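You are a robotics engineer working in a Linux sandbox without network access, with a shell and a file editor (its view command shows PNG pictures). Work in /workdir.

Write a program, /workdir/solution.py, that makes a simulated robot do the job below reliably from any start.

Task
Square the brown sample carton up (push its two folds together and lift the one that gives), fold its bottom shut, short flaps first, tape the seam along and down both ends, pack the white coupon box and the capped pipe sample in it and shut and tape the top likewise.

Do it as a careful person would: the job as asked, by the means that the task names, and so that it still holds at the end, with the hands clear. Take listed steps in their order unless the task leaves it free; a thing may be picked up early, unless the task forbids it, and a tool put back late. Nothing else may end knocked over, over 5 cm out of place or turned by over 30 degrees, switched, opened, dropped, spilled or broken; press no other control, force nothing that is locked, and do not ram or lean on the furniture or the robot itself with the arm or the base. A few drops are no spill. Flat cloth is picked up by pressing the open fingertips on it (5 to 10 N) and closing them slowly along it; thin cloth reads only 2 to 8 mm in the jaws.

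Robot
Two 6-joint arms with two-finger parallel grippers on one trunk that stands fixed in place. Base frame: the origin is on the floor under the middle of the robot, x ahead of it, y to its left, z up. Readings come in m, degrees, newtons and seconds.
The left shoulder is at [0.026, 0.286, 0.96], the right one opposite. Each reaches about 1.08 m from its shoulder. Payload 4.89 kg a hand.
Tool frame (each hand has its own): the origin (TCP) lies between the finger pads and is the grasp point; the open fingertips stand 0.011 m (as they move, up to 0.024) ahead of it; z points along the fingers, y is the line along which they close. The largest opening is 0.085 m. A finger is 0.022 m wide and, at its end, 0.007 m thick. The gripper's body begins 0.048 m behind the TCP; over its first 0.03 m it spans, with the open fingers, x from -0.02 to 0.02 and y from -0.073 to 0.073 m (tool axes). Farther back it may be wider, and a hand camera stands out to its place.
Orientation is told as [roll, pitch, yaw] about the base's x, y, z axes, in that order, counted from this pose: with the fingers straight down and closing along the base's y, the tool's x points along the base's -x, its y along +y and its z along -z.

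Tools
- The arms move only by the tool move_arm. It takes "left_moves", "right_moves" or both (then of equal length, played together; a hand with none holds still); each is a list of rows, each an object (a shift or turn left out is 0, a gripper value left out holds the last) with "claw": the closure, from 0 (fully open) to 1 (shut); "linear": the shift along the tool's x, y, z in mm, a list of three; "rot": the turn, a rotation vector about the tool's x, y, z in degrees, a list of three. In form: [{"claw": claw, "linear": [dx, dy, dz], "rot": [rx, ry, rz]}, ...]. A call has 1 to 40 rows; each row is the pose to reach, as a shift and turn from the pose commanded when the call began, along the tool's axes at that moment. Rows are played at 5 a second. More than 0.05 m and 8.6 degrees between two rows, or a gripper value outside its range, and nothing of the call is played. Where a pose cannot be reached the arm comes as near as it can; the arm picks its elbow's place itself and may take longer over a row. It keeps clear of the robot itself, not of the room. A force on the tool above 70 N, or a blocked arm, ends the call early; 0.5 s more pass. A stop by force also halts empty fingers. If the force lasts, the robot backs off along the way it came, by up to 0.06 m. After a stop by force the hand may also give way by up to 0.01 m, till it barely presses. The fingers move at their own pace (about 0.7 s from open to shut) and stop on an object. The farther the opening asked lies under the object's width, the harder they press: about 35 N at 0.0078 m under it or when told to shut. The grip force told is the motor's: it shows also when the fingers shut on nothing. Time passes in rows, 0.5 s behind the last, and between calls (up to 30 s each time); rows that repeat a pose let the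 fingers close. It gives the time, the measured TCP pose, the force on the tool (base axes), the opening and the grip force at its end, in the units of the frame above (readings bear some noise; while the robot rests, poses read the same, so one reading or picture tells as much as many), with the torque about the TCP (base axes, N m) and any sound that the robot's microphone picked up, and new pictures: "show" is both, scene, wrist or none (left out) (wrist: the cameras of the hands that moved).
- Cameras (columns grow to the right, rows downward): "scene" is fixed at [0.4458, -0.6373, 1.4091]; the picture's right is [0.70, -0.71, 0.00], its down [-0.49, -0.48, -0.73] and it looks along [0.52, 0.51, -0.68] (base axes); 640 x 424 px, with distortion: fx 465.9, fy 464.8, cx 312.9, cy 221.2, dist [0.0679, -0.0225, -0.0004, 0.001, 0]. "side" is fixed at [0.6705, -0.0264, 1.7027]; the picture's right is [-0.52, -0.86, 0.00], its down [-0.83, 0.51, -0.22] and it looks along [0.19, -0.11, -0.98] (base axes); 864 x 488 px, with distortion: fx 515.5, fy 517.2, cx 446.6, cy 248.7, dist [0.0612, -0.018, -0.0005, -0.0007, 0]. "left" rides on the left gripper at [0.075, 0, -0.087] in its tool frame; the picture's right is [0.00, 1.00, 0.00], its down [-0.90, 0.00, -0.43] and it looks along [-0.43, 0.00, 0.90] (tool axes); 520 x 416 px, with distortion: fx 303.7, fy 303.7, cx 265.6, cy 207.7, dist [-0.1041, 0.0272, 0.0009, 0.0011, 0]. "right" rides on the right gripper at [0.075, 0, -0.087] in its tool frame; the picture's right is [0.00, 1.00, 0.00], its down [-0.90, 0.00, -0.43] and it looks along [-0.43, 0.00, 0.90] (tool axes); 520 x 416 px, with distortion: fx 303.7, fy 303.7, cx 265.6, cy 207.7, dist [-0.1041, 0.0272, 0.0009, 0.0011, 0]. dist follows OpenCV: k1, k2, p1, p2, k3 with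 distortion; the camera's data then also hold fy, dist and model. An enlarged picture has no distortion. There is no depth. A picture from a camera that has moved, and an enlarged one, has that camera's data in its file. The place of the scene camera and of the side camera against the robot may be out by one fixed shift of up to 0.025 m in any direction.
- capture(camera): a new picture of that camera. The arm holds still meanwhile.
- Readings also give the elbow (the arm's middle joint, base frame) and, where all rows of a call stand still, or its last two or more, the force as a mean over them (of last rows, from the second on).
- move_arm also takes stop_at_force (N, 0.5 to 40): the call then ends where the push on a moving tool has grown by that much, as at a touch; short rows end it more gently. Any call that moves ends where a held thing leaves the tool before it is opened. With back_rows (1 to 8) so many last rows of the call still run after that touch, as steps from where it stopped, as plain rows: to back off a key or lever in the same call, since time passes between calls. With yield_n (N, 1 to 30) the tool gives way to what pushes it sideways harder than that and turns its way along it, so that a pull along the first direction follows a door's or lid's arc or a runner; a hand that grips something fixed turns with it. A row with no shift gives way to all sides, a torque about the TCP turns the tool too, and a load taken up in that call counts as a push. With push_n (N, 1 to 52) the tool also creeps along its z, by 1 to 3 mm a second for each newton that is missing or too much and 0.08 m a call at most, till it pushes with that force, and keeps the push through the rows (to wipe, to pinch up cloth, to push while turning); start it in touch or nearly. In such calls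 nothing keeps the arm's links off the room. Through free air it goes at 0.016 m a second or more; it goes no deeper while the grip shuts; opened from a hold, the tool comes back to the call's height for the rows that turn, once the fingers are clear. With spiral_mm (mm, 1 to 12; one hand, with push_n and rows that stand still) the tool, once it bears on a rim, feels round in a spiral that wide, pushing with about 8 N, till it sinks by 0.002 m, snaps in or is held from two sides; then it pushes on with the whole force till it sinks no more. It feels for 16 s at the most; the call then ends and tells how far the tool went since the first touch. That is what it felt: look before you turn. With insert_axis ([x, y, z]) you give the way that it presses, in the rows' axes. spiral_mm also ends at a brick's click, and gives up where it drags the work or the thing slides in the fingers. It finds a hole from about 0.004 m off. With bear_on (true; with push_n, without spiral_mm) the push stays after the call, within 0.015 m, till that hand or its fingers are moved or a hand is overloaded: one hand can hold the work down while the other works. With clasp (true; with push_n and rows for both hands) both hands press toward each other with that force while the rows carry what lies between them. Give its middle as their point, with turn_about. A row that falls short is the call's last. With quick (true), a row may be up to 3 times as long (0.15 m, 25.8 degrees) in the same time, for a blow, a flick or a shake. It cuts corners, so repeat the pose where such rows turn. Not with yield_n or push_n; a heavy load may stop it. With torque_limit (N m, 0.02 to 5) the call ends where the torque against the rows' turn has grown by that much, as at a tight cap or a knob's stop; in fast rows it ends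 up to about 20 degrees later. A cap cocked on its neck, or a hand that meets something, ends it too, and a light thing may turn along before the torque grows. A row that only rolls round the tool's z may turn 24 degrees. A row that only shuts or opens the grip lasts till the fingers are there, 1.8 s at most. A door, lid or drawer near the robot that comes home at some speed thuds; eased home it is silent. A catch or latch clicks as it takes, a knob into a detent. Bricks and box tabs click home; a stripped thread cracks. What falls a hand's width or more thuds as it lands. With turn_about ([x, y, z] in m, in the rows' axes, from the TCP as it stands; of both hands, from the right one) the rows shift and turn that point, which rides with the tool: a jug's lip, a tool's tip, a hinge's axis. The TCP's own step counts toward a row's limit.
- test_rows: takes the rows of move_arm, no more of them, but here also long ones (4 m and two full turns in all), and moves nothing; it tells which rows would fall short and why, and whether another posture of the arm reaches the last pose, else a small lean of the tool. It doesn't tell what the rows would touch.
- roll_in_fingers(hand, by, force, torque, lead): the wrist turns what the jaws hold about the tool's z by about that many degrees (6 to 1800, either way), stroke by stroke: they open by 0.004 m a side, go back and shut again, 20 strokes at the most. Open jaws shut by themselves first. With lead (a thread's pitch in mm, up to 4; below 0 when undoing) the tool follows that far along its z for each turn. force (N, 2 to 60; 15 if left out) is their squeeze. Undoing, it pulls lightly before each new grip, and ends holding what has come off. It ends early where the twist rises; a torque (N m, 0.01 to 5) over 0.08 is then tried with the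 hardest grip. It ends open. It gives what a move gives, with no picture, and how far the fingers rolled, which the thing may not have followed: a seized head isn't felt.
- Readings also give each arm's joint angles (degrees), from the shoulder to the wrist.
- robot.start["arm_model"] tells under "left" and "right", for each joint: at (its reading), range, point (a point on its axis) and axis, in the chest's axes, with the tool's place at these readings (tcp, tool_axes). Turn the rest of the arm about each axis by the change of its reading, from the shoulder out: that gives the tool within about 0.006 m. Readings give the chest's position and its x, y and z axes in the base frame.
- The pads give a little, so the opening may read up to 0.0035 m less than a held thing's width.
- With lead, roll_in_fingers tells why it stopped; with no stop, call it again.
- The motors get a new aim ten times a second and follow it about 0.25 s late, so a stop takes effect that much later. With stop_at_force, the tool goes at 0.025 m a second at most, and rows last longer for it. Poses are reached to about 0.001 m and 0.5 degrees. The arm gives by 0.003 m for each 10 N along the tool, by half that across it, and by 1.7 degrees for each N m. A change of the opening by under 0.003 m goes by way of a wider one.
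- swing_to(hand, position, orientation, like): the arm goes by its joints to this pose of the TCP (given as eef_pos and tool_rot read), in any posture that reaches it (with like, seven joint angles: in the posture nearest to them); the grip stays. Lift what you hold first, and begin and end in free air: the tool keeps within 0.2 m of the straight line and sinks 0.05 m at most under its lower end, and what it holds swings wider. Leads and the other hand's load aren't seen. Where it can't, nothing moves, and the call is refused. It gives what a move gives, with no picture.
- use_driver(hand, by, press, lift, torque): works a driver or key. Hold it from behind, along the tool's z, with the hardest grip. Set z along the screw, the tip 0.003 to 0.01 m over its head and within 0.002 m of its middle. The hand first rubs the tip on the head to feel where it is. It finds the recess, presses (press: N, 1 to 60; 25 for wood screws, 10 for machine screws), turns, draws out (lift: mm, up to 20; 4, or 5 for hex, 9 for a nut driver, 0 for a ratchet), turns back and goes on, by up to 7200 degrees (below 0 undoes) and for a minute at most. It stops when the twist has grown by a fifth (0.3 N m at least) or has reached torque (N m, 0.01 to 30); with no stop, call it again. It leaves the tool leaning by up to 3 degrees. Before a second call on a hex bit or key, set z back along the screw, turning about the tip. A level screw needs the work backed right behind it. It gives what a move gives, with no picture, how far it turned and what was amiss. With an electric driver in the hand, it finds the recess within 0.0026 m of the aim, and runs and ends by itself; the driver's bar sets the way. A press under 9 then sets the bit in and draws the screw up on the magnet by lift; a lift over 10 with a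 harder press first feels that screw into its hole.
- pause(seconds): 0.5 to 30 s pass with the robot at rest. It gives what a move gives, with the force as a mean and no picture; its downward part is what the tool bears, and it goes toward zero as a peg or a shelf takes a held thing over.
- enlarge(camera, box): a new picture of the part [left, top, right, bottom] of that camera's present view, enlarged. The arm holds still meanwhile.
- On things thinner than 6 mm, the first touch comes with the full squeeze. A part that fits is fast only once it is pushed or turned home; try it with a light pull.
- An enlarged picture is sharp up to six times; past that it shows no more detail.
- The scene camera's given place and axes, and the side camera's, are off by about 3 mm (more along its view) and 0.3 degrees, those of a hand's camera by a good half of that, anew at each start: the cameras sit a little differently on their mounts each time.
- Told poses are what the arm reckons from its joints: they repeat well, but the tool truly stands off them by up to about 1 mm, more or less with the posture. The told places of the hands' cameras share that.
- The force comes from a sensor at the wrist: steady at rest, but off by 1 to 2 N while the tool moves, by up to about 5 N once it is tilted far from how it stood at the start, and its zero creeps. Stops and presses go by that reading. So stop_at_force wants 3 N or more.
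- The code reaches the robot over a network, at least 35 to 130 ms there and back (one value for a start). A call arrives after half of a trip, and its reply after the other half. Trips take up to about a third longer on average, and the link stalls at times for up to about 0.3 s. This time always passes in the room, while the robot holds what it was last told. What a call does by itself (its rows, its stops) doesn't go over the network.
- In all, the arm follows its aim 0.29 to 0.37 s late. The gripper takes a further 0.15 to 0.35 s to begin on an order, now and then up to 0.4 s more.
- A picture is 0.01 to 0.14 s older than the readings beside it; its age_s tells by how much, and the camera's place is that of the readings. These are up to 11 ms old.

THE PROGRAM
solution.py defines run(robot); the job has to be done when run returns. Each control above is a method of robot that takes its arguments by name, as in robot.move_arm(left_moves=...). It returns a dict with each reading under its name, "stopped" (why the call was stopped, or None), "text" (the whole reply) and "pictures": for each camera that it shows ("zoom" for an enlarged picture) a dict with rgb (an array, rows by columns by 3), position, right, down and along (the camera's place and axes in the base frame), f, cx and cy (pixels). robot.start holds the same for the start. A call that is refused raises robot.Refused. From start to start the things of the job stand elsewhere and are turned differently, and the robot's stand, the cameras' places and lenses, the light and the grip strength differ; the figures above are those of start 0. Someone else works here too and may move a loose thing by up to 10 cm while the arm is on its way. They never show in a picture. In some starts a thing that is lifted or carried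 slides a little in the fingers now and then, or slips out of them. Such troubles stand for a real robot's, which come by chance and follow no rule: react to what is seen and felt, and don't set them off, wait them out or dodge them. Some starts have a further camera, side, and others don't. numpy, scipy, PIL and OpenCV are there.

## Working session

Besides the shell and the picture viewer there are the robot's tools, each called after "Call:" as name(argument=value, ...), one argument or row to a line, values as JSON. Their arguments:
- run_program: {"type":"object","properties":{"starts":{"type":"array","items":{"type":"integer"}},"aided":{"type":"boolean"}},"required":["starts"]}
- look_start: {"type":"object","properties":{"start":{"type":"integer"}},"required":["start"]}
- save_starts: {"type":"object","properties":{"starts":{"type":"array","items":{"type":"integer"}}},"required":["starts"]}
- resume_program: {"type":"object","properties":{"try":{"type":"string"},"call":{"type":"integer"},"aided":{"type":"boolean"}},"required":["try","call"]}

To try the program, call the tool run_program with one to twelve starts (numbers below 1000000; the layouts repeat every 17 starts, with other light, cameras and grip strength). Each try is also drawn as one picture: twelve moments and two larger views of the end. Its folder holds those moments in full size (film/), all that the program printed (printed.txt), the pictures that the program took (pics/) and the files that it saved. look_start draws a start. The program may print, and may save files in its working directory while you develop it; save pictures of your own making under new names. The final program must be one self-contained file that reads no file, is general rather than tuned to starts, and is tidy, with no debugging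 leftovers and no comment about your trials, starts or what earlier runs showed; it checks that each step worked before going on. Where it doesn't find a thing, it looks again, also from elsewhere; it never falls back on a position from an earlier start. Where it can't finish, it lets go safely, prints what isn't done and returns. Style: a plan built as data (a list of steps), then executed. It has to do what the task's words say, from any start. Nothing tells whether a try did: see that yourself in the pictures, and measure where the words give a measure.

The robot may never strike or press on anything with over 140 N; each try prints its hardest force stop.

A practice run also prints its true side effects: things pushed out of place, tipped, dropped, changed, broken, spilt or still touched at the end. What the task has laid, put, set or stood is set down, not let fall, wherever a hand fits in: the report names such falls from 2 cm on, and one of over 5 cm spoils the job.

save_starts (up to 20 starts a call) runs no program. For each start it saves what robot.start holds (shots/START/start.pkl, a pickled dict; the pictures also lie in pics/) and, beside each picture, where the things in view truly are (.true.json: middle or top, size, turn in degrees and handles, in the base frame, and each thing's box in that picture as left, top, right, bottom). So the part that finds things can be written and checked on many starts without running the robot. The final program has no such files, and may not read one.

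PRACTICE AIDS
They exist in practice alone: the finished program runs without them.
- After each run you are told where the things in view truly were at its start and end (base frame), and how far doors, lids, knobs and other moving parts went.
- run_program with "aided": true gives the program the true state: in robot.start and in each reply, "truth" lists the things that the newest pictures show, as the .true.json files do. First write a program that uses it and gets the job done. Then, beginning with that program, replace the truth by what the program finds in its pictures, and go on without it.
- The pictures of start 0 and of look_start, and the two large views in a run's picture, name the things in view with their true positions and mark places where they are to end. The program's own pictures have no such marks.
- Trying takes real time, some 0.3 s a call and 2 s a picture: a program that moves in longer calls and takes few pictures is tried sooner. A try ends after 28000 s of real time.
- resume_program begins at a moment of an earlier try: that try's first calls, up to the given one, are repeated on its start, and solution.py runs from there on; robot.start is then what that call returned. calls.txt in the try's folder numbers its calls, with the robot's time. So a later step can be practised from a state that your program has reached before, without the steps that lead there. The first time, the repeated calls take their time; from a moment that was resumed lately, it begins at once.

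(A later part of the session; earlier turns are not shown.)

```bash
cd /workdir && sed -n 1,400p src/job.py
```

```text
# ---------------------------------------------------------------- the bench

WORK_X = 0.735
CLEAR_HEIGHT = TABLE + 0.3
SEARCH_POINTS = {LEFT: [(0.82, 0.15), (0.8, -0.02), (0.9, 0.35), (0.68, 0.3)],
                 RIGHT: [(0.78, -0.5), (0.88, -0.25), (0.8, -0.72)]}


def for_both(function):
    return {hand: function(hand) for hand in HANDS}


def way_down(grip, height):
    """The poses that lead from high over the table to so far over a grip."""
    return [pose([-0.05, 0, height + 0.12]) @ grip, raised(grip, height)]


def gaps(points, others):
    """The distance from each of the points to the nearest of the others."""
    return np.linalg.norm(points[:, None] - others[None], axis=2).min(axis=1)


class Bench:
    """What is known of the things on the table, and the moves for looking at them."""

    def __init__(self, robot):
        self.arms = Arms(robot)
        self.eyes = Eyes(robot, self.arms)
        self.carton = Carton(LYING)
        self.carton_place = None
        self.outcomes = []
        self.lies = {}
        self.packed = {}
        self.gun_home = None
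        self.gun_grasp = GUN.grasp
        self.camera_error = np.eye(4)
        self.spot = np.array([WORK_X, -0.15, 0.0])
        self.taping_spot = np.array([WORK_X - 0.01, -0.05, 0.0])

    def lift_clear(self, hands):
        told = self.arms.told
        self.arms.move({h: raised(told[h], max(0, CLEAR_HEIGHT - told[h][2, 3])) for h in hands})

    def withdraw(self, hands=HANDS):
        """Lifts the hands clear and brings them, open, to where they overlook the work spot."""
        self.lift_clear(hands)
        self.arms.go({h: pose([self.spot[0] - 0.1, self.spot[1] + SIDE[h] * 0.2, TABLE + 0.42],
                              rot(X, -28 * SIDE[h]) @ pitched(5)) for h in hands}, claw=0.0, hold=2)
        self.arms.resync(hands)

    def view_of(self, hand, point, slant=0):
        """Takes a hand over a point of the table, or slanted to one side of it, for a picture."""
        self.lift_clear([hand])
        position = [min(point[0] - 0.13, 0.85), point[1] - 0.36 * sin(slant), CLEAR_HEIGHT + 0.02]
        self.arms.move({hand: pose(position, rot(X, slant) @ pitched(8))}, claw=0.0, hold=2)
        return self.eyes.views([hand])[0]

    def see_carton(self, *shapes):
        """Steps back and looks where the carton is and which of the shapes it has; returns that shape."""
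        shapes = shapes or [self.carton]
        whole_table = ((0.82, -0.15, 0), (0.2, 0.35, 50))
        area = whole_table if self.carton_place is None else (self.carton_place, (0.11, 0.11, 25))
        self.withdraw()
        found = self.eyes.find_carton(shapes, self.eyes.views(HANDS), *area)
        if found is None:
            views = [self.view_of(hand, (0.8, -0.15 + 0.2 * SIDE[hand])) for hand in (RIGHT, LEFT)]
            found = self.eyes.find_carton(shapes, views, *whole_table)
        if found is None:
            raise Failed("the carton is nowhere in sight")
        self.carton, self.carton_place = found
        return self.carton

    def see(self, thing, hand):
        """Looks for a thing near its last place; if it is not there, searches the table from above."""
        eyes = self.eyes
        lie = eyes.find_thing(thing, eyes.views([hand]), self.lies[thing].place, 0.11) if thing in self.lies else None
        for point in SEARCH_POINTS[hand]:
            lie = lie or eyes.find_thing(thing, [self.view_of(hand, point)], point, 0.3)
        if lie is None:
            raise Failed(f"the {thing.name} is nowhere in sight")
        self.lies[thing] = lie
        return lie

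    def close_in(self, thing, hand, choose_grip, opening):
        """Hovers over a thing until a look from there confirms its place, then lowers the open fingers around it."""
        for _ in range(5):
            before = self.lies[thing]
            grip = choose_grip(before)
            self.arms.go({hand: way_down(grip, 0.08)}, claw=claw_for(opening), hold=2)
            now = self.see(thing, hand)
            if now.rest == before.rest and gaps(now.outline(), before.outline()).max() < 0.008:
                grip = choose_grip(now)
                self.arms.go({hand: raised(grip, 0.07)})
                self.arms.go({hand: grip}, stop_at_force=8)
                return grip
        raise Failed(f"the {thing.name} does not stay in its place")

    def obstacles(self, but):
        """Points on the carton and on the loose things but one."""
        frame = raised(on_table(self.carton_place), self.carton.middle_height())
        a, b, _, d = apply(frame, self.carton.panels()).transpose(1, 0, 2)
        return np.vstack([a + s * (b - a) + t * (d - a) for s in np.linspace(0, 1, 15) for t in np.linspace(0, 1, 7)]
                         + [apply(lie.frame(), thing.hull) for thing, lie in self.lies.items() if thing is not but])


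def survey(bench):
    bench.see_carton()
    bench.gun_home = bench.see(GUN, RIGHT).place
    for sample in SAMPLES:
        bench.see(sample, LEFT)
    gun_edge = bench.lies[GUN].outline()[:, 1].max()
    bench.spot[1] = np.clip(-0.05, gun_edge + 0.3, gun_edge + 0.58)
    bench.taping_spot[1] = np.clip(-0.05, gun_edge + 0.2, gun_edge + 0.58)


def check_survey(bench):
    if bench.carton_place is None or any(thing not in bench.lies for thing in (GUN, *SAMPLES)):
        raise Failed("not all things were found")


def check_shape(bench):
    """Makes sure that the carton has the first of the shapes that the step can leave."""
    if bench.see_carton(*bench.outcomes) is not bench.outcomes[0]:
        raise Failed("the carton does not have the shape that it should")


# ---------------------------------------------------------------- the samples

HAND_BALLS = np.array([(0, 0.043, 0.005, 0.012), (0, -0.043, 0.005, 0.012), (0, 0.05, -0.055, 0.025),
                       (0, -0.05, -0.055, 0.025), (0, 0, -0.11, 0.05), (0.075, 0, -0.1, 0.03)])


def sample_grip(bench, lie):
    """The most upright grip that is in reach and keeps the hand off the other things."""
    x, y, yaw = lie.place
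    if lie.is_round():
        yaws = [(turn, abs(turn) / 30) for turn in range(-110, 71, 20)]
    else:
        yaws = [(wrap(yaw + skew + 20, 180) - 20, 2 * abs(skew)) for skew in (0, -14, 14, -28, 28)]
    obstacles = bench.obstacles(but=lie.thing)
    options = []
    for pitch, (turn, cost) in itertools.product((0, 15, 30, 45), yaws):
        depth = max(0.021, lie.size()[2] - 0.024) - 0.006 * sin(pitch)
        grip = fingertips_at([x, y, TABLE + lie.size()[2] - depth], rot(Z, turn) @ pitched(pitch), 0.4)
        crowding = (HAND_BALLS[:, 3] - gaps(apply(grip, HAND_BALLS[:, :3]), obstacles)).max()
        options.append((pitch + cost + 4000 * max(0, crowding), grip))
    for _, grip in sorted(options, key=lambda option: option[0]):
        if bench.arms.reaches(LEFT, [raised(grip, 0.09), grip]):
            return grip
    raise Failed(f"the {lie.thing.name} is out of reach")


def pick(bench, sample):
    grip = bench.close_in(sample, LEFT, lambda lie: sample_grip(bench, lie), 0.078)
    bench.arms.grip([LEFT], sample, bench.lies[sample].size()[1])
    return grip


def put_aside(bench, sample, grip, height):
    """Carries the gripped sample to a free place beside the work spot."""
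    arms, lie = bench.arms, bench.lies[sample]
    obstacles = bench.obstacles(but=sample)[:, :2]
    goals = [replace(lie, place=bench.spot + [dx, 0.245, 0]) for dx in (-0.05, 0.07, 0.01, -0.08, 0.12)]
    goal = max(goals, key=lambda option: min(gaps(option.outline(), obstacles).min(), 0.045))
    yaw = np.degrees(np.arctan2(-grip[0, 1], grip[1, 1]))
    put = on_table(goal.place) @ inverse(on_table([*lie.place[:2], yaw])) @ grip
    arms.go({LEFT: [raised(grip, height), raised(put, height), raised(put, 0.02)]}, speed=0.12, hold=1)
    bench.lies[sample] = goal
    arms.move({LEFT: raised(put, -0.004)}, speed=0.015, stop_at_force=4)
    arms.set_claw([LEFT], claw_for(0.07))
    arms.go({LEFT: raised(put, 0.09)}, hold=2)
    bench.see(sample, LEFT)


def in_the_way(bench):
    """The samples that lie on the work spot, or too far off to be taken straight from above."""
    lies = sorted((bench.lies[sample] for sample in SAMPLES), key=lambda lie: -lie.place[1])
    return [lie.thing for lie in lies
            if lie.outline()[:, 1].min() < bench.spot[1] + 0.2 or apart(lie.place, bench.arms.feet[LEFT]) > 0.86]


def make_room(bench):
    for sample in in_the_way(bench):
        put_aside(bench, sample, pick(bench, sample), 0.055)


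def check_room(bench):
    for sample in SAMPLES:
        bench.view_of(LEFT, bench.lies[sample].place)
        bench.see(sample, LEFT)
    if in_the_way(bench):
        raise Failed("a sample still lies in the way")


def over_carton(bench, height, tilt=0):
    """The left hand over the middle of the open carton, tilted about its knuckles."""
    return on_table(bench.carton_place) @ pose(Z * (height + 0.074), rot(Y, tilt) @ leaning(LEFT, 0)) @ pose(0.074 * Z)


def pack(bench, sample):
    """Sets a sample down on the carton's floor, beside the middle, on the side that is still free."""
    arms = bench.arms
    bench.view_of(LEFT, bench.lies[sample].place)
    bench.see(sample, LEFT)
    grip = pick(bench, sample)
    if grip[2, 2] > -0.99:
        put_aside(bench, sample, grip, 0.2)
        grip = pick(bench, sample)
    far_side_taken = any(lie.place[0] > bench.carton_place[0] for lie in bench.packed.values())

    def inside(height, tilt):
        return over_carton(bench, grip[2, 3] - TABLE + 3 * CARD + height, tilt if far_side_taken else -tilt)

    arms.go({LEFT: [raised(grip, 0.2), inside(0.19, 0)]}, hold=1)
    arms.go({LEFT: [inside(0.05, 0), inside(0.04, 20)]}, spin=15, stop_at_force=12)
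    if not arms.move({LEFT: inside(0.01, 20)}, stop_at_force=10):
        arms.move({LEFT: inside(-0.01, 20)}, speed=0.012, stop_at_force=4)
    arms.set_claw([LEFT], claw_for(bench.lies[sample].size()[1] + 0.01))
    way_out = [inside(0.012, 17), inside(0.035, 14), inside(0.06, 0), inside(0.19, 0)]
    arms.go({LEFT: [T for T in way_out if T[2, 3] > arms.told[LEFT][2, 3]]}, speed=0.06)


def check_packed(bench, sample):
    bench.see_carton()
    bench.arms.go({LEFT: [over_carton(bench, z) for z in (0.3, 0.23)]}, hold=2)
    lie = bench.eyes.find_thing(sample, bench.eyes.views([LEFT]), bench.carton_place, 0.085, TABLE + 2 * CARD)
    bench.withdraw()
    if lie is None:
        raise Failed(f"the {sample.name} does not show in the carton")
    bench.packed[sample] = lie
    del bench.lies[sample]


# ---------------------------------------------------------------- squaring up and turning

def blank_place(bench):
    return bench.spot - [0, HALF_WIDTH, 0]


def slide_blank(bench):
    """Slides the flat carton to the work spot under the fingertips of both hands."""
    arms = bench.arms

    def finger(hand, frame, height):
        point = apply(frame, [0, 0.14 * SIDE[hand], 0.0105 - 0.002 * SIDE[hand] + height])
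        return fingertips_at(point, rot(Z, -50 * SIDE[hand]) @ pitched(35), 1.0, 1)

    bench.see_carton()
    start, goal = on_table(bench.carton_place), on_table(blank_place(bench))
    arms.go(for_both(lambda h: [finger(h, start, z) for z in (0.12, 0.05)]), claw=1.0, hold=1)
    arms.go(for_both(lambda h: finger(h, start, 0.012)), stop_at_force=10)
    arms.go(for_both(lambda h: finger(h, start, -0.004)), speed=0.03, hold=2)
    arms.go(for_both(lambda h: [finger(h, blend(start, goal, t), -0.004) for t in np.linspace(0, 1, 9)]),
            speed=0.08, hold=2)
    bench.carton_place = blank_place(bench)


def check_blank(bench):
    bench.see_carton()
    if apart(bench.carton_place, blank_place(bench)) > 0.025 or abs(bench.carton_place[2]) > 7:
        raise Failed("the flat carton is not on the work spot")


def push_folds(bench):
    """Pushes the two folds together and lifts the one that gives, until the carton is square."""
    arms = bench.arms
    frame = on_table(bench.carton_place) @ pose([0, HALF_WIDTH, 0])

    def finger(hand, corner, squeeze):
        if hand == LEFT:
            lean = np.interp(corner, [45, 80], [0, 28])
            height = 0.002 + 2 * FINGER_HALF_WIDTH * sin(lean)
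            y = HALF_LENGTH + CARD * sin(corner) - squeeze
        else:
            lean = 0
            height = 2 * HALF_WIDTH * sin(corner) + CARD * (1 - cos(corner)) - np.interp(corner, [10, 50], [0.0032, 0.011])
            y = -HALF_LENGTH - 2 * HALF_WIDTH * cos(corner) - CARD * sin(corner) + squeeze
        return frame @ fingertips_at([0, y, height], leaning(hand, lean), 0.4, -1)

    arms.go(for_both(lambda h: [raised(finger(h, FLAT, -0.01), z) for z in (0.15, 0.06)]), claw=0.4, hold=1)
    arms.go(for_both(lambda h: finger(h, FLAT, -0.01)), stop_at_force=8)
    arms.go(for_both(lambda h: finger(h, FLAT, 0.015)), speed=0.02, hold=2)
    arms.go(for_both(lambda h: finger(h, 10, 0.015)), speed=0.015, hold=2)
    arms.go(for_both(lambda h: finger(h, 15, 0.006)), speed=0.02, hold=2)
    for a, b in ((15, 45), (45, 70), (70, 92)):
        arms.go(for_both(lambda h: [finger(h, w, 0.005) for w in np.linspace(a, b, 7)]), speed=0.06, hold=2)
    arms.go(for_both(lambda h: [finger(h, w, 0.003) for w in np.linspace(92, 25, 14)]), speed=0.06, hold=2)
    arms.go(for_both(lambda h: finger(h, 25, -0.012)), speed=0.06)


def check_opened(bench):
    if bench.see_carton(*[replace(bench.carton, corner=w) for w in (FLAT, *range(24, 52, 3))]).corner == FLAT:
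        raise Failed("the carton still lies flat")


def stand_up(bench):
    """By its short bottom flaps, bends the carton past square so that it stays square, and stands it bottom up."""
    arms, lying = bench.arms, bench.carton
    square = replace(lying, corner=SQUARE)
    bench.outcomes = [square.turned(Y, 90), *[replace(lying, corner=w) for w in range(27, 112, 7)]]
    frame = on_table(bench.carton_place) @ pose([0, HALF_WIDTH * cos(lying.corner), 0])

    def on_flap(hand, corner, twist=0):
        middle = np.array([-0.1, SIDE[hand] * HALF_LENGTH - HALF_WIDTH * cos(corner), CARD + HALF_WIDTH * sin(corner)])
        wall = rot(X, 90 - corner - twist)
        return frame @ pose(middle + wall @ [0, SIDE[hand] * CARD / 2, SIDE[hand] * 0.004], wall @ pitched(62))

    def bend(corners, twist=0):
        arms.go(for_both(lambda h: [raised(on_flap(h, w, twist), 0.005) for w in corners]), spin=25, hold=3)

    back = pose([0, 0, -0.062])
    arms.go(for_both(lambda h: [raised(on_flap(h, lying.corner) @ back, z) for z in (0.12, 0)]), claw=0.68, hold=1)
    arms.go(for_both(lambda h: on_flap(h, lying.corner)), stop_at_force=8)
    arms.grip(HANDS, lying, CARD)
    bend(np.linspace(lying.corner, 135, 16))
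    bend([135], twist=2)
    bend(np.linspace(135, SQUARE, 8))
    grips = for_both(lambda h: inverse(raised(frame, square.middle_height())) @ on_flap(h, SQUARE))
    roll_over(bench, square, grips, bench.spot - 0.03 * X)
    arms.set_claw(HANDS, 0.55)


def roll_over(bench, carton, grips, place):
    """Tips the held carton away from the robot by a quarter turn, just clear of the table."""
    def hand_at(hand, angle, clearance):
        height = carton.turned(Y, angle).middle_height() + clearance
        return on_table(place) @ pose(Z * height, rot(Y, angle)) @ grips[hand]

    bench.arms.go(for_both(lambda h: [hand_at(h, a, 0.008) for a in range(0, 91, 5)]), speed=0.1, spin=25, hold=2)
    bench.arms.go(for_both(lambda h: hand_at(h, 90, 0.001)), speed=0.02, hold=2)
    bench.carton_place = place.copy()


def tip_over(bench):
    """Clasps the carton's long walls between the hands and tips it by a quarter turn."""
    arms, carton = bench.arms, bench.carton
    bench.outcomes = [carton.turned(Y, 90), carton]
    middle = raised(on_table(bench.carton_place), carton.middle_height())

    def clasp(hand, clearance):
        point = SIDE[hand] * (HALF_WIDTH + CARD + clearance) * Y + 0.01 * carton.attitude[:, 2]
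        return fingertips_at(point, rot(Y, -60) @ leaning(hand, 42), 0.35, -1)

    arms.go(for_both(lambda h: raised(middle @ clasp(h, 0.03), 0.15)), claw=0.35, hold=1)
    arms.go(for_both(lambda h: middle @ clasp(h, 0.03)), stop_at_force=12)
    arms.go(for_both(lambda h: middle @ clasp(h, -0.005)), speed=0.03, hold=2)
    roll_over(bench, carton, for_both(lambda h: clasp(h, -0.005)), bench.spot)
    arms.go(for_both(lambda h: pose(SIDE[h] * 0.035 * Y) @ arms.told[h]), speed=0.04)


def swing(bench, degrees, place):
    """Turns the standing carton on the table by one of its upright long flaps."""
    arms, carton = bench.arms, bench.carton
    bench.outcomes = [carton.turned(Z, degrees), carton]
    grip = pose(axes=rot(Z, 0 if degrees > 0 else 90)) @ pose(
        [0, HALF_WIDTH + CARD / 2, carton.middle_height() + LONG_HINGE + 0.058], FINGERS_DOWN)
    start, goal = on_table(bench.carton_place), on_table(place + [0, 0, degrees])
    arms.go({LEFT: raised(start @ grip, 0.06)}, claw=0.5, hold=1)
    arms.go({LEFT: start @ grip}, stop_at_force=6)
    arms.grip([LEFT], carton, CARD)
    arms.go({LEFT: [blend(start, goal, t) @ grip for t in np.linspace(0, 1, 13)]}, spin=30, hold=2)
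    arms.set_claw([LEFT], 0.5)
    bench.carton_place = place.copy()


def turn_crosswise(bench):
    swing(bench, 90, bench.spot)


def turn_lengthwise(bench):
    swing(bench, -90, bench.taping_spot)


# ---------------------------------------------------------------- the flaps

def reach_for_flaps(bench, offset, hinge, lean, claw):
    """Lowers each hand outside the flap on its side; returns the move that bends both flaps through some angles."""
    frame = raised(on_table(bench.carton_place), bench.carton.middle_height() + hinge)

    def pusher(hand, angle):
        side, axes = SIDE[hand], leaning(hand, lean(angle))
        flap = rot(X, side * angle)
        out = side * flap[:, 1]
        standoff = CARD / 2 + FINGER_HALF_WIDTH * abs(out @ axes[:, 0])
        return frame @ fingertips_at(side * (offset + CARD / 2) * Y + 0.055 * flap[:, 2] + standoff * out, axes, claw)

    def sweep(start, end, **options):
        bench.arms.go(for_both(lambda h: [pusher(h, a) for a in np.linspace(start, end, 13)]), speed=0.08, **options)

    bench.arms.go(for_both(lambda h: raised(pusher(h, -25), 0.06)), claw=claw, hold=1)
    bench.arms.go(for_both(lambda h: pusher(h, -25)), stop_at_force=12)
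    return sweep


def fold_short_flaps(bench, end):
    """Bends the short flaps far enough in for them to spring back to level."""
    bench.outcomes = [bench.carton.folded(end, angle, OPEN) for angle in (SHUT, 50, OPEN)]
    sweep = reach_for_flaps(bench, HALF_LENGTH, SHORT_HINGE, lambda angle: np.interp(angle, [0, 150], [25, 4]), 1.0)
    sweep(-25, 90, hold=2)
    sweep(90, 160, hold=3)
```

```bash
cd /workdir && sed -n 401,760p src/job.py
```

```text
    sweep(160, 60)


def fold_long_flaps(bench, end):
    """Presses the long flaps shut; they spring back to half shut."""
    bench.outcomes = [bench.carton.folded(end, SHUT, angle) for angle in (HALF_SHUT, OPEN)]
    sweep = reach_for_flaps(bench, HALF_WIDTH, LONG_HINGE, lambda angle: 35, 0.3)
    sweep(-25, 60, stop_at_force=20, hold=2)
    sweep(60, 97, hold=3)
    sweep(97, 25)


# ---------------------------------------------------------------- the tape gun

HANDLE_WIDTH = 2 * GUN.handle_half_size[1]
# For each rest of a fallen gun: the heading at which it is tipped, and the attitude from which it settles in the next.
TIPPING = {Gun.ON_ROLL: (-25, rot(Y, -7) @ rot(X, -30)),
           Gun.FACE_DOWN: (-25, rot(Y, -10) @ rot(X, -102)),
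           Gun.ON_ROLLER: (25, rot(Y, 1) @ rot(X, 33))}


def inspect_gun(bench):
    """Looks how the gun lies; from three sides if it does not lie flat."""
    bench.view_of(RIGHT, apply(bench.lies[GUN].frame(), GUN.middle))
    lie = bench.see(GUN, RIGHT)
    if lie.rest != Gun.FLAT:
        views = [bench.view_of(RIGHT, apply(lie.frame(), GUN.middle), slant) for slant in (-20, 30, 0)]
        bench.lies[GUN] = bench.eyes.find_thing(GUN, views, lie.place, 0.08) or lie
    return bench.lies[GUN]


def lies_ready(bench, lie):
    return lie.rest == Gun.FLAT and abs(wrap(lie.place[2])) < 50 and apart(lie.place, bench.gun_home) < 0.17


def lies_at_home(bench, lie):
    home = Lie(GUN, Gun.FLAT, bench.gun_home)
    return lie.rest == Gun.FLAT and np.linalg.norm(lie.outline() - home.outline(), axis=1).max() < 0.04


def right_gun(bench, lies_well=lies_at_home):
    for _ in range(7):
        if lies_well(bench, inspect_gun(bench)):
            return
        tow_gun(bench, bench.lies[GUN])
    raise Failed("the tape gun does not come to lie flat in its place")


def tow_gun(bench, lie):
    """Slides the gun homeward by its handle and turns it; if it has fallen over, tips it one rest nearer to flat."""
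    arms, rest, yaw = bench.arms, GUN.rests[lie.rest], lie.place[2]
    if lie.rest == Gun.FLAT:
        goal, (heading, tipped) = apply(on_table(bench.gun_home), GUN.middle), (bench.gun_home[2], np.eye(3))
    else:
        goal, (heading, tipped) = np.array([WORK_X + 0.045, bench.gun_home[1] + 0.06, 0]), TIPPING[lie.rest]
    turn = wrap(heading - yaw)
    attitudes = [rot(Z, yaw + a) @ rest[:3, :3] for a in np.linspace(0, np.clip(turn, -120, 120), 9)]
    if abs(turn) <= 120 and lie.rest != Gun.FLAT:
        attitudes += [rot(Z, heading) @ blend(rest, pose(axes=tipped), t)[:3, :3] for t in np.linspace(0.1, 1, 10)]
    way = [on_table((goal - attitude @ GUN.middle) * [1, 1, 0]) @ raised(GUN.resting(attitude), 0.002)
           for attitude in attitudes]
    handle = apply(lie.frame(), GUN.handle + 0.015 * X)
    for lean, (pitch, flip) in itertools.product((0, 15), ((15, 0), (0, 0), (0, 180), (-20, 0), (15, 180))):
        grip = pose(handle + 0.004 * Z, rot(Y, -lean) @ rot(Z, yaw) @ pitched(pitch) @ rot(Z, flip))
        poses = [frame @ inverse(lie.frame()) @ grip for frame in way]
        if arms.reaches(RIGHT, [*way_down(grip, 0.12), grip, *poses]):
            break
    else:
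        raise Failed("the fallen tape gun is out of reach")
    arms.go({RIGHT: way_down(grip, 0.12)}, claw=claw_for(0.07), hold=1)
    arms.go({RIGHT: grip}, stop_at_force=10)
    arms.grip([RIGHT], GUN, 2 * abs(rest[1, :3]) @ GUN.handle_half_size)
    bench.lies[GUN] = replace(lie, place=np.array([*way[-1][:2, 3], yaw + np.clip(turn, -120, 120)]))
    stop = arms.move({RIGHT: poses}, spin=15, stop_at_force=15, hold=1)
    arms.set_claw([RIGHT], claw_for(0.06))
    arms.go({RIGHT: arms.told[RIGHT] @ pose(-0.07 * Z)}, speed=0.05)
    if stop:
        raise Failed("towing the gun ended early: " + stop)


def rearing(place):
    """The gun's frames from lying at a place to hanging nose down. At first the table bears the weight of its nose."""
    start = apply(on_table(place), GUN.grasp[:3, 3])
    end = np.array([WORK_X - 0.02, max(start[1] + 0.05, -0.52), 0])
    frames = []
    for t in np.linspace(0, 1, 19):
        attitude = rot(Z, place[2] - t * (90 + wrap(place[2]))) @ rot(Y, 90 * t)
        x, y, _ = start + t * (end - start) - attitude @ GUN.grasp[:3, 3]
        frames.append(raised(on_table((x, y, 0)) @ GUN.resting(attitude), np.interp(t, [0.6, 0.75, 1], [0, 0.006, 0.04])))
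    return frames


def take_gun(bench):
    def grasp(lie):
        if not lies_ready(bench, lie):
            raise Failed("the tape gun does not lie ready")
        return lie.frame() @ GUN.grasp

    right_gun(bench, lies_ready)
    bench.close_in(GUN, RIGHT, grasp, 0.056)
    bench.gun_grasp = GUN.grasp
    bench.arms.grip([RIGHT], GUN, HANDLE_WIDTH)
    bench.camera_error = inverse(GUN.grasp) @ bench.eyes.gun_in_hand()
    way = [frame @ GUN.grasp for frame in rearing(bench.lies[GUN].place)]
    bench.arms.go({RIGHT: [*way, raised(way[-1], 0.15)]}, speed=0.12, hold=2)
    check_gun_grasp(bench)


def measure_gun_grasp(bench):
    bench.gun_grasp = bench.eyes.gun_in_hand() @ inverse(bench.camera_error)


def check_gun_grasp(bench):
    """Makes sure that the gun sits well enough in the fingers to tape with."""
    measure_gun_grasp(bench)
    slid = np.linalg.norm((bench.gun_grasp - GUN.grasp)[:3, 3])
    turned = np.linalg.norm(turn_between(bench.gun_grasp, GUN.grasp))
    if slid > 0.018 or turned > 6 or abs(bench.arms.opening(RIGHT) - HANDLE_WIDTH) > 0.002:
        raise Failed("the tape gun has slipped in the fingers")


def lay_gun_down(bench):
    """Sets the gun's nose on the table at its home and lowers its handle; that levels it if it has sagged."""
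    arms, frames = bench.arms, rearing(bench.gun_home)[::-1]
    level = pose((bench.gun_grasp - GUN.grasp)[0, 3] * X) @ GUN.grasp
    way = [frame @ blend(bench.gun_grasp, level, t) for frame, t in zip(frames, np.linspace(0, 1, len(frames)) ** 4)]
    bench.lies[GUN] = Lie(GUN, Gun.FLAT, bench.gun_home)
    arms.go({RIGHT: [raised(way[0], 0.2), way[0]]}, speed=0.15, hold=1)
    arms.move({RIGHT: way}, stop_at_force=25, hold=1)
    arms.set_claw([RIGHT], claw_for(0.056))
    bench.lift_clear([RIGHT])


def check_gun(bench):
    if not lies_ready(bench, bench.see(GUN, RIGHT)):
        raise Failed("the tape gun is not back in its place")
    bench.see_carton()


class Taping:
    """One strip of tape: up the far end wall, along the seam toward the robot, and down the near end wall.

    Places are those of the gun's roller, from the middle of the shut flaps; lean tips the gun's handle toward the robot.
    """
    WALL = HALF_LENGTH + CARD + GUN.roller_radius
    UPRIGHT, TRAILING = 8, 55
    NOSE_DOWN = np.column_stack([-Z, X, -Y])

    def __init__(self, bench):
        self.bench, self.arms = bench, bench.arms
        self.top = raised(on_table(bench.carton_place), bench.carton.middle_height() + LONG_HINGE + CARD / 2)
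        self.free = np.zeros(3)
        self.jaws = self.arms.opening(RIGHT)

    def gun(self, x, z, lean, y=0.0):
        roller = self.top @ pose([x, y, z], rot(Y, -lean) @ self.NOSE_DOWN)
        return roller @ pose(-GUN.roller - GUN.height * Z) @ self.bench.gun_grasp

    def on_seam(self, height):
        return self.top @ fingertips_at([-0.05, 0, height], rot(Z, -45) @ pitched(40), 0.0, 1)

    def beside_seam(self, height):
        return self.top @ fingertips_at([0.02, 0.04, height], leaning(LEFT, 50), 0.0, 1)

    def pressing(self, normal):
        return (self.arms.force(RIGHT) - self.free) @ self.top[:3, :3] @ normal

    def jaws_give(self):
        """Whether the gun's lever begins to pry the fingers apart, so that they can press no harder."""
        return self.arms.opening(RIGHT) > self.jaws + 0.0002

    def roll(self, points, normal, depth, force, give):
        """Rolls through points (x, z, lean) of a face, keeping the roller pressed on it; returns the last depth."""
        heard = self.arms.sounds.count("rip")
        for x, z, lean in points:
            for _ in range(10):
                self.arms.go({RIGHT: self.gun(x - depth * normal[0], z - depth * normal[2], lean)},
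                             speed=0.03, spin=15, hold=2)
                if self.jaws_give() and self.pressing(normal) > force / 2:
                    break
                depth += np.clip((force - self.pressing(normal)) * give, -0.003, 0.003)
                if 0.8 * force < self.pressing(normal) < 2 * force:
                    break
            else:
                raise Failed("the roller does not bear on the carton")
        if self.arms.sounds.count("rip") == heard:
            raise Failed("no tape was heard coming off the roll")
        return depth

    def hold_flaps_shut(self):
        self.arms.go({RIGHT: self.gun(0.05, 0.07, self.UPRIGHT, -0.2)}, hold=2)
        check_gun_grasp(self.bench)
        self.arms.go({LEFT: self.on_seam(0.08)}, claw=0.0, hold=2)
        self.arms.press_down(LEFT, self.on_seam, 24)

    def up_the_far_wall(self):
        arms, wall, lean, radius = self.arms, self.WALL, self.UPRIGHT, GUN.roller_radius
        arms.go({RIGHT: self.gun(wall + 0.015, 0.035, lean)}, speed=0.12, hold=1)
        check_gun_grasp(self.bench)
        arms.go({RIGHT: self.gun(wall + 0.015, -0.047, lean)}, stop_at_force=10, hold=4)
        self.free = arms.force(RIGHT)
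        depth = self.roll([(wall, z, lean) for z in np.linspace(-0.047, -0.008, 4)], X, 0.002, 6.5, 0.0009)
        arms.go({RIGHT: [self.gun(wall - radius + (radius - depth) * cos(a), 0.0105 * sin(a), lean)
                         for a in (0, 30, 60, 90)]}, speed=0.02)

    def along_the_seam(self):
        """Rolls to the near edge, and on until the roller is felt to leave it; returns that x."""
        arms, z = self.arms, GUN.roller_radius
        check_gun_grasp(self.bench)
        depth = self.roll([(x, z, self.UPRIGHT) for x in np.linspace(0.104, 0.02, 6)], Z, 0.002, 7.0, 0.0003)
        arms.go({LEFT: [self.on_seam(0.04), pose(0.1 * Y) @ self.beside_seam(0.05)]}, speed=0.1)
        arms.go({RIGHT: self.gun(0.02, z - depth, self.UPRIGHT)})
        depth = self.roll(np.linspace((0, z, 15), (-0.097, z, self.TRAILING), 7), Z, depth, 7.0, 0.0004)
        arms.go({LEFT: [self.beside_seam(0.04), self.beside_seam(0.008)]}, speed=0.1, hold=2)
        arms.press_down(LEFT, self.beside_seam, 22)
        hardest = 0
        for x in np.arange(-0.1, -0.128, -0.003):
            arms.go({RIGHT: self.gun(x, z - depth, self.TRAILING)}, speed=0.02, hold=2)
            hardest = max(hardest, self.pressing(Z))
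            if self.pressing(Z) < hardest - 4:
                break
        return x

    def down_the_near_wall(self, edge):
        """Returns the x at which the roller presses on the wall."""
        wall, lean = edge - 0.011, self.TRAILING
        self.arms.go({RIGHT: [self.gun(wall + 0.003, 0.005, lean), self.gun(wall - 0.001, -0.002, lean)]},
                     speed=0.02, hold=4)
        self.free = self.arms.force(RIGHT)
        return wall + self.roll([(wall, z, lean) for z in np.linspace(-0.006, -0.041, 4)], -X, 0.002, 6.5, 0.0006)

    def cut(self, x):
        """Tips the gun until its blade bites through the tape."""
        for lean in range(47, 30, -2):
            self.arms.go({RIGHT: self.gun(x, np.interp(lean, [33, 45], [-0.032, -0.041]), lean)}, spin=15, hold=2)
            if tape_is_cut(self.bench):
                return
        raise Failed("the blade did not cut the tape")

    def leave(self):
        self.arms.go({RIGHT: self.gun(-self.WALL - 0.035, -0.04, 45)}, speed=0.05)
        self.bench.withdraw([LEFT])
        self.arms.go({RIGHT: [self.gun(-self.WALL - 0.035, 0.05, 35), self.gun(-0.03, 0.06, 25, -0.2)]}, hold=2)
        measure_gun_grasp(self.bench)


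def tape_is_cut(bench):
    """Whether the last sound that the tape made was that of the blade."""
    return [sound for sound in bench.arms.sounds if sound in ("rip", "snap")][-1:] == ["snap"]


def tape(bench, end):
    bench.outcomes = [bench.carton.folded(end, SHUT, angle) for angle in (SHUT, HALF_SHUT)]
    take_gun(bench)
    strip = Taping(bench)
    strip.hold_flaps_shut()
    strip.up_the_far_wall()
    edge = strip.along_the_seam()
    strip.cut(strip.down_the_near_wall(edge))
    strip.leave()
    lay_gun_down(bench)


# Where a hand looks at the tape from: x, y and z from the middle of the seam, then its yaw and pitch.
TAPE_LOOKOUTS = [(-0.15, 0.03, 0.09, 0, 15), (0.13, 0.05, 0.07, -150, -10),
                 (0.15, 0.09, 0.045, -135, -10), (-0.19, 0.08, 0.05, -20, 30)]


def check_tape(bench, end):
    """Makes sure that the flaps stay shut and that cut tape shows along the seam and down both ends."""
    check_shape(bench)
    if not tape_is_cut(bench):
        raise Failed("the tape is not cut off")
    top = raised(on_table(bench.carton_place), bench.carton.middle_height() + LONG_HINGE)
    views = bench.eyes.views(HANDS)
    hand = LEFT if bench.carton_place[1] > 0 else RIGHT
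    side, overlook = SIDE[hand], bench.arms.told[hand]
    for x, y, z, yaw, pitch in TAPE_LOOKOUTS:
        bench.arms.move({hand: top @ pose([x, y * side, z], rot(Z, yaw * side) @ pitched(pitch))}, hold=2)
        views += bench.eyes.views([hand])
        bench.arms.go({hand: overlook})
        if min(bench.eyes.taped_shares(bench.carton, bench.carton_place, end, views)) > 0.8:
            return
    raise Failed("the tape does not show all along the seam and down both ends")


# ---------------------------------------------------------------- the plan

ATTEMPTS = 8
Step = namedtuple("Step", "name do check")


def shutting(end):
    return [Step(f"fold the {end}'s short flaps", partial(fold_short_flaps, end=end), check_shape),
            Step(f"turn the {end} seam toward the robot", turn_lengthwise, check_shape),
            Step(f"fold the {end}'s long flaps", partial(fold_long_flaps, end=end), check_shape),
            Step(f"tape the {end}", partial(tape, end=end), partial(check_tape, end=end)),
            Step(f"leave the tape gun in its place after the {end}", right_gun, check_gun)]


PLAN = [Step("find the things", survey, check_survey),
        Step("make room", make_room, check_room),
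        Step("slide the flat carton between the hands", slide_blank, check_blank),
        Step("push the folds together", push_folds, check_opened),
        Step("set the carton square and stand it bottom up", stand_up, check_shape),
        *shutting(BOTTOM),
        Step("tip the carton on its end", tip_over, check_shape),
        Step("tip the carton upright", tip_over, check_shape),
        Step("turn the carton crosswise", turn_crosswise, check_shape),
        *[Step(f"pack the {sample.name}", partial(pack, sample=sample), partial(check_packed, sample=sample))
          for sample in SAMPLES],
        *shutting(TOP)]


def let_go(bench):
    """Sets down what the hands hold and takes them clear."""
    arms = bench.arms
    if arms.load(RIGHT) is GUN:
        arms.move({RIGHT: raised(arms.told[RIGHT], 0.08)}, speed=0.05)
    if arms.load(LEFT) in SAMPLES:
        bench.lift_clear([LEFT])
        put = pose([*bench.lies[arms.load(LEFT)].place[:2], TABLE + 0.025], arms.told[LEFT][:3, :3])
        arms.move({LEFT: raised(put, 0.24)}, hold=1)
        arms.move({LEFT: put}, stop_at_force=5)
    arms.set_claw([hand for hand in HANDS if arms.load(hand) is not GUN], claw_for(0.06))
    bench.lift_clear(HANDS)
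    bench.withdraw([LEFT])
    if arms.load(RIGHT) is GUN:
        arms.move({RIGHT: raised(arms.told[RIGHT], max(0, TABLE + 0.42 - arms.told[RIGHT][2, 3]))})
        lay_gun_down(bench)
    bench.withdraw([RIGHT])


def succeeds(action, bench, name):
    try:
        action(bench)
    except (Failed, bench.arms.robot.Refused) as problem:
        print(f"Trouble at '{name}': {problem}")
        return False
    return True


def carry_out(step, bench):
    """Repeats a step until its check passes; tells whether it has."""
    for _ in range(ATTEMPTS):
        if not succeeds(step.do, bench, step.name) and not any(succeeds(let_go, bench, "let go") for _ in range(3)):
            return False
        if succeeds(step.check, bench, step.name):
            return True
    return False


def run(robot):
    bench = Bench(robot)
    for k, step in enumerate(PLAN):
        if not carry_out(step, bench):
            succeeds(let_go, bench, "let go")
            print("Not done: " + "; ".join(left.name for left in PLAN[k:]) + ".")
            return
    print("The carton is packed, shut and taped.")
```

```bash
cd /workdir && cat src/dbg.py exp/debug.py; cat mock.py | head -120; cat sub.py; ls runs | tail -20
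```

```text
np.set_printoptions(precision=4, suppress=True, linewidth=200)
class Dbg:
    def __init__(s, robot):
        s.r=robot; s.start=robot.start; s.Refused=robot.Refused; s.n=0; s.truth={}; s.last=robot.start; s.upd(robot.start); s.log=open('log.txt','w')
    def upd(s,r):
        s.fresh={t['name'].replace('brown sample carton ',''):t for t in (r.get('truth') or [])} if not isinstance(r.get('truth'),dict) else {t['name'].replace('brown sample carton ',''):t for t in r['truth']['things']}
        s.truth.update(s.fresh)
    def p(s,*a):
        _print(*a,file=s.log,flush=True)
    def state(s):
        o=[]
        for n,t in s.fresh.items():
            if 'flap' in n and abs(t['now'])>=1: o.append(''.join(w[0] for w in n.split()[:2])+'=%d'%round(t['now']))
        o.sort()
        w=[t['now'] if 'back' not in n else 180-t['now'] for n,t in s.fresh.items() if 'wall' in n]
        if w: o.insert(0,'W=%.1f'%w[0])
        c=s.fresh.get('brown sample carton')
        if c: o.append('C[%d,%d,%d] y%d t%d'%(*[round(v*1000) for v in c['centre']],c['yaw'],c['tilt']))
        return ' '.join(o)
    def __getattr__(s,name):
        f=getattr(s.r,name)
        def g(**k):
            r=f(**k); s.n+=1; s.upd(r)
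            line='#%d %s'%(s.n,name if name!='move_arm' else '')
            if 'left_eef_pos' in r:
                s.last=r
                for h in ('left','right'):
                    if h+'_moves' in k or name!='move_arm' or np.linalg.norm(r[h+'_wrist_force'])>4:
                        line+=' %s%s F%s o%.1f'%(h[0].upper(),[round(v*1000) for v in r[h+'_eef_pos']],r[h+'_wrist_force'],r[h+'_opening']*1000)+(' g%d'%r[h+'_gripper_force'] if h+'_moves' in k and k[h+'_moves'][-1].get('claw')==1 else '')
                line=line.replace(', ',',')
                extra=[l for l in r['text'].split('\n') if not l.startswith(('left_','right_','time_s','chest','left joints allow','right joints allow','stops so far'))]
                if extra: line+=' | '+' '.join(extra).replace('the force on the tool changed by as much as was asked; the commanded pose now lies on the row\'s line, as far along as the tool got','touch')[:300]
            if name not in('capture','enlarge'): s.p(line,s.state())
            return r
        return g
    def snap(s,tag,at=None,size=0.25,cams=('scene','side')):
        for c in cams:
            if c in('left','right') or at is None: im=s.capture(camera=c)['pictures'][c]['rgb']
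            else:
                if not isinstance(s.__dict__.get('cam_'+c),dict):
                    s.__dict__['cam_'+c]=s.start.get('pictures',{}).get(c) or s.capture(camera=c)['pictures'][c]
                p=s.__dict__['cam_'+c]; d=np.asarray(at)-p['position']; z=d@p['along']
                u=p['cx']+p['f']*(d@p['right'])/z; v=p['cy']+p['f']*(d@p['down'])/z; r=p['f']*size/z*0.75
                H,W=p['rgb'].shape[:2]
                im=s.enlarge(camera=c,box=[int(max(0,u-r)),int(max(0,v-r)),int(min(W,u+r)),int(min(H,v+r))])['pictures']['zoom']['rgb']
            cv2.imwrite('s%03d_%s_%s.png'%(s.n,tag,c),im[...,::-1])
        s.p('  snap',tag,'#%d'%s.n,s.state())
import pickle,traceback,time
NAMES={'coupon box':'white coupon box','pipe sample':'capped pipe sample','tape gun':'red tape gun'}
_locate=locate; SCORES=[]
def locate(*a,**k):
    r=_locate(*a,**k); SCORES.append(round(float(r[0]),2)); return r
_Eyes=Eyes
class Eyes(_Eyes):
    k=0
    def views(s,hands):
        s.last=v=_Eyes.views(s,hands); s.k+=1
        pics={}
        for h,w in zip(hands,v):
            p=dict(w.picture); p['rgb']=cv2.imencode('.png',p['rgb'])[1]; p['opening']=s.arms.opening(h); p['tool']=s.arms.measured(h); pics[h]=p; w.k=s.k
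        s.rec=dict(pics=pics,truth=dict(s.robot.truth),step=s.robot.step,call=s.robot.n,tools={h:s.arms.measured(h) for h in HANDS}); s.save()
        return v
    def save(s,**k):
        s.rec.update(k); pickle.dump(s.rec,open('look%03d.pkl'%s.k,'wb'))
    def find_carton(s,shapes,views,middle,reach):
        R=s.robot; t0=time.time(); SCORES.clear()
        found=_Eyes.find_carton(s,shapes,views,middle,reach)
        if found is None: R.p('  look%d carton NONE'%s.k,SCORES); return None
        shape,place=found
        s.save(kind='carton',shapes=[(c.attitude,c.corner,c.bottom,c.top) for c in shapes],guess=middle,place=place,best=list(shapes).index(shape),views=[v.k for v in views])
        t=R.truth.get('brown sample carton')
        front=apply(raised(on_table(place),shape.middle_height()),shape.panels()[0].mean(axis=0))
        R.p('  look%d carton'%s.k,place,SCORES,shape.corner,shape.bottom,shape.top,'err',t and (np.round((front-t['centre'])*1000,1),t['yaw'],t['tilt']),'%.1fs'%(time.time()-t0))
        return found
    def find_thing(s,thing,views,*a,**k):
        R=s.robot; t0=time.time(); SCORES.clear()
        lie=_Eyes.find_thing(s,thing,views,*a,**k); s.save(kind=thing.name,place=lie and lie.place,rest=lie and lie.rest,args=a,views=[v.k for v in views])
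        t=R.truth.get(NAMES[thing.name]); e=t and (t['centre'],t['yaw'],t['tilt'])
        if t and lie: e=np.round((apply(lie.frame(),GUN.middle if thing is GUN else np.zeros(3))-t['centre'])*1000,1),t['yaw'],t['tilt']
        R.p('  look%d'%s.k,thing.name,lie and (lie.rest,lie.place),SCORES,'err',e,'%.1fs'%(time.time()-t0))
        return lie
    def gun_in_hand(s):
        g=_Eyes.gun_in_hand(s); s.save(kind='held'); t=s.robot.truth.get('red tape gun'); e=None
        if t:
            G=g@inverse(BENCH.camera_error)@inverse(s.arms.measured(RIGHT)); h,c=apply(G,t['handles'][0]),apply(G,t['centre']); e=np.round([h[0]*1000,(h+(c-h)*2.52)[2]*1000-29],1)
        c=g@inverse(BENCH.camera_error); s.robot.p('  look%d held'%s.k,((c-GUN.grasp)[:3,3]*1000).round(1),turn_between(GUN.grasp,c)[1].round(1),'err',e); return g
    def taped_shares(s,carton,place,end,views):
        r=_Eyes.taped_shares(s,carton,place,end,views); s.save(kind='tape',shape=(carton.attitude,carton.corner,carton.bottom,carton.top),place=place,end=end,views=[v.k for v in views])
        s.robot.p('  look%d tape'%s.k,np.round(r,2)); return r
import base64,io
class _P(pickle.Pickler):
    def persistent_id(s,o):
        if o is BOX or o is PIPE or o is GUN: return o.name
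        if isinstance(o,Carton): return ('c',o.attitude.tolist(),o.corner,o.bottom,o.top)
        if isinstance(o,Lie): return ('l',o.thing.name,o.rest,list(map(float,o.place)))
class _U(pickle.Unpickler):
    def persistent_load(s,i):
        T={t.name:t for t in(BOX,PIPE,GUN)}
        if not isinstance(i,tuple): return T[i]
        return Carton(np.array(i[1]),*i[2:]) if i[0]=='c' else Lie(T[i[1]],i[2],np.array(i[3]))
RESUME=None; LAST=99; PRELUDE=None
_print=print
def run(robot):
    global print,BENCH
    R=Dbg(robot); print=lambda *a:(R.p('!!',*a),_print(str(a)[:110])); BENCH=bench=Bench(R); first=0; R.step='start'
    if RESUME:
        first,R.n,state=_U(io.BytesIO(base64.b64decode(RESUME))).load()
        if 'places' in state: state['lies']={t:Lie(t,0,p) for t,p in state.pop('places').items()}
        bench.__dict__.update(state); bench.arms.holding={h:GUN for h in HANDS if robot.start[h+'_gripper_force']>15 and robot.start[h+'_opening']>0.002}
    try:
        if PRELUDE: first=PRELUDE(bench,R)
        for k,step in enumerate(PLAN):
            if not first<=k<=LAST: continue
            R.step=step.name; R.p('==',k,step.name,'@%d'%R.n)
            _P(open('state%02d.pkl'%k,'wb')).dump((k,R.n,{a:b for a,b in bench.__dict__.items() if a not in('arms','eyes')}))
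            if not carry_out(step,bench): succeeds(let_go,bench,'let go'); print('FAILED',step.name); return
    except Exception as e:
        R.p('CRASH',traceback.format_exc()[-900:]); print('CRASH'); return
    print('DONE')
# smoke test: runs solution.py against a kinematic mock with stub eyes
import sys,os,pickle,numpy as np,importlib.util
sys.path.insert(0,'/workdir'); import kin
os.makedirs('/tmp/mock',exist_ok=True); os.chdir('/tmp/mock')
spec=importlib.util.spec_from_file_location('sol','/workdir/solution.py'); S=importlib.util.module_from_spec(spec); sys.modules['sol']=S; spec.loader.exec_module(S)
from scipy.spatial.transform import Rotation as Ro
class Robot:
    class Refused(Exception): pass
    def __init__(s):
        s.start=kin.S; s.q={h:kin.q0(h) for h in S.HANDS}; s.T={h:kin.fk(h,s.q[h]) for h in S.HANDS}; s.o={h:.085 for h in S.HANDS}; s.n=0; s.rows=0
    def poses(s,h,rows): return [s.T[h]@S.pose(np.array(r['linear'])/1000,Ro.from_rotvec(np.radians(r['rot'])).as_matrix()) for r in rows]
    def reply(s,text=''):
        r=dict(text=text,stopped=None,pictures=kin.S['pictures'])
        for h in S.HANDS: r.update({h+'_eef_pos':s.T[h][:3,3].tolist(),h+'_tool_rot':Ro.from_matrix(s.T[h][:3,:3]@S.FINGERS_DOWN).as_euler('xyz',degrees=True),h+'_wrist_force':[0,0,0],h+'_moment':[0,0,0],h+'_opening':s.o[h],h+'_gripper_force':0})
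        return r
    def move_arm(s,**k):
        s.n+=1
        for h in S.HANDS:
            rows=k.get(h+'_moves')
            if not rows: continue
            assert len(rows)<=40; A=s.T[h]; w=0
            for T in s.poses(h,rows):
                assert np.linalg.norm((T-A)[:3,3])<=.05 and np.linalg.norm(S.turn_between(A,T))<=8.6; A=T
                q,e,_=kin.ik(h,T,s.q[h]); w=max(w,e)
                if e<.003: s.q[h]=q
            if w>.003: print('  reach',h,[f.name for f in __import__("traceback").extract_stack()[-5:-2]],T[:3,3],round(w,3))
            s.T[h]=T
            if 'claw' in rows[-1]: s.o[h]=max(.022,.085*(1-rows[-1]['claw']))
        return s.reply('heard: rip snap')
    def test_rows(s,**k):
        (n,rows),=k.items(); h=n[:-6]; q=s.q[h]
        for T in s.poses(h,rows):
            q,e,_=kin.ik(h,T,q)
            if e>.002: return dict(text='fall short')
        return dict(text='ok')
    def capture(s,camera): return dict(pictures=kin.S['pictures'])
    def pause(s,**k): return s.reply()
exec(open('/workdir/exp/stubs.py').read())
r=Robot(); S.run(r); print('mock calls',r.n); os.system('grep -A12 CRASH log.txt')
def sub(f,*pairs):
    s=open(f).read()
    for a,b in pairs:
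        assert a in s,a
        s=s.replace(a,b)
    open(f,'w').write(s)
def between(f,a,b,new):
    s=open(f).read(); i=s.index(a); j=s.index(b,i); open(f,'w').write(s[:i]+new+s[j:])
034_start3
034_start4
034_start5
034_start6
034_start7
034_start8
034_start9
035_start3
036_start6
037_start9
038_start10
038_start11
038_start12
038_start13
038_start14
038_start15
038_start16
038_start17
038_start18
039_start12
```

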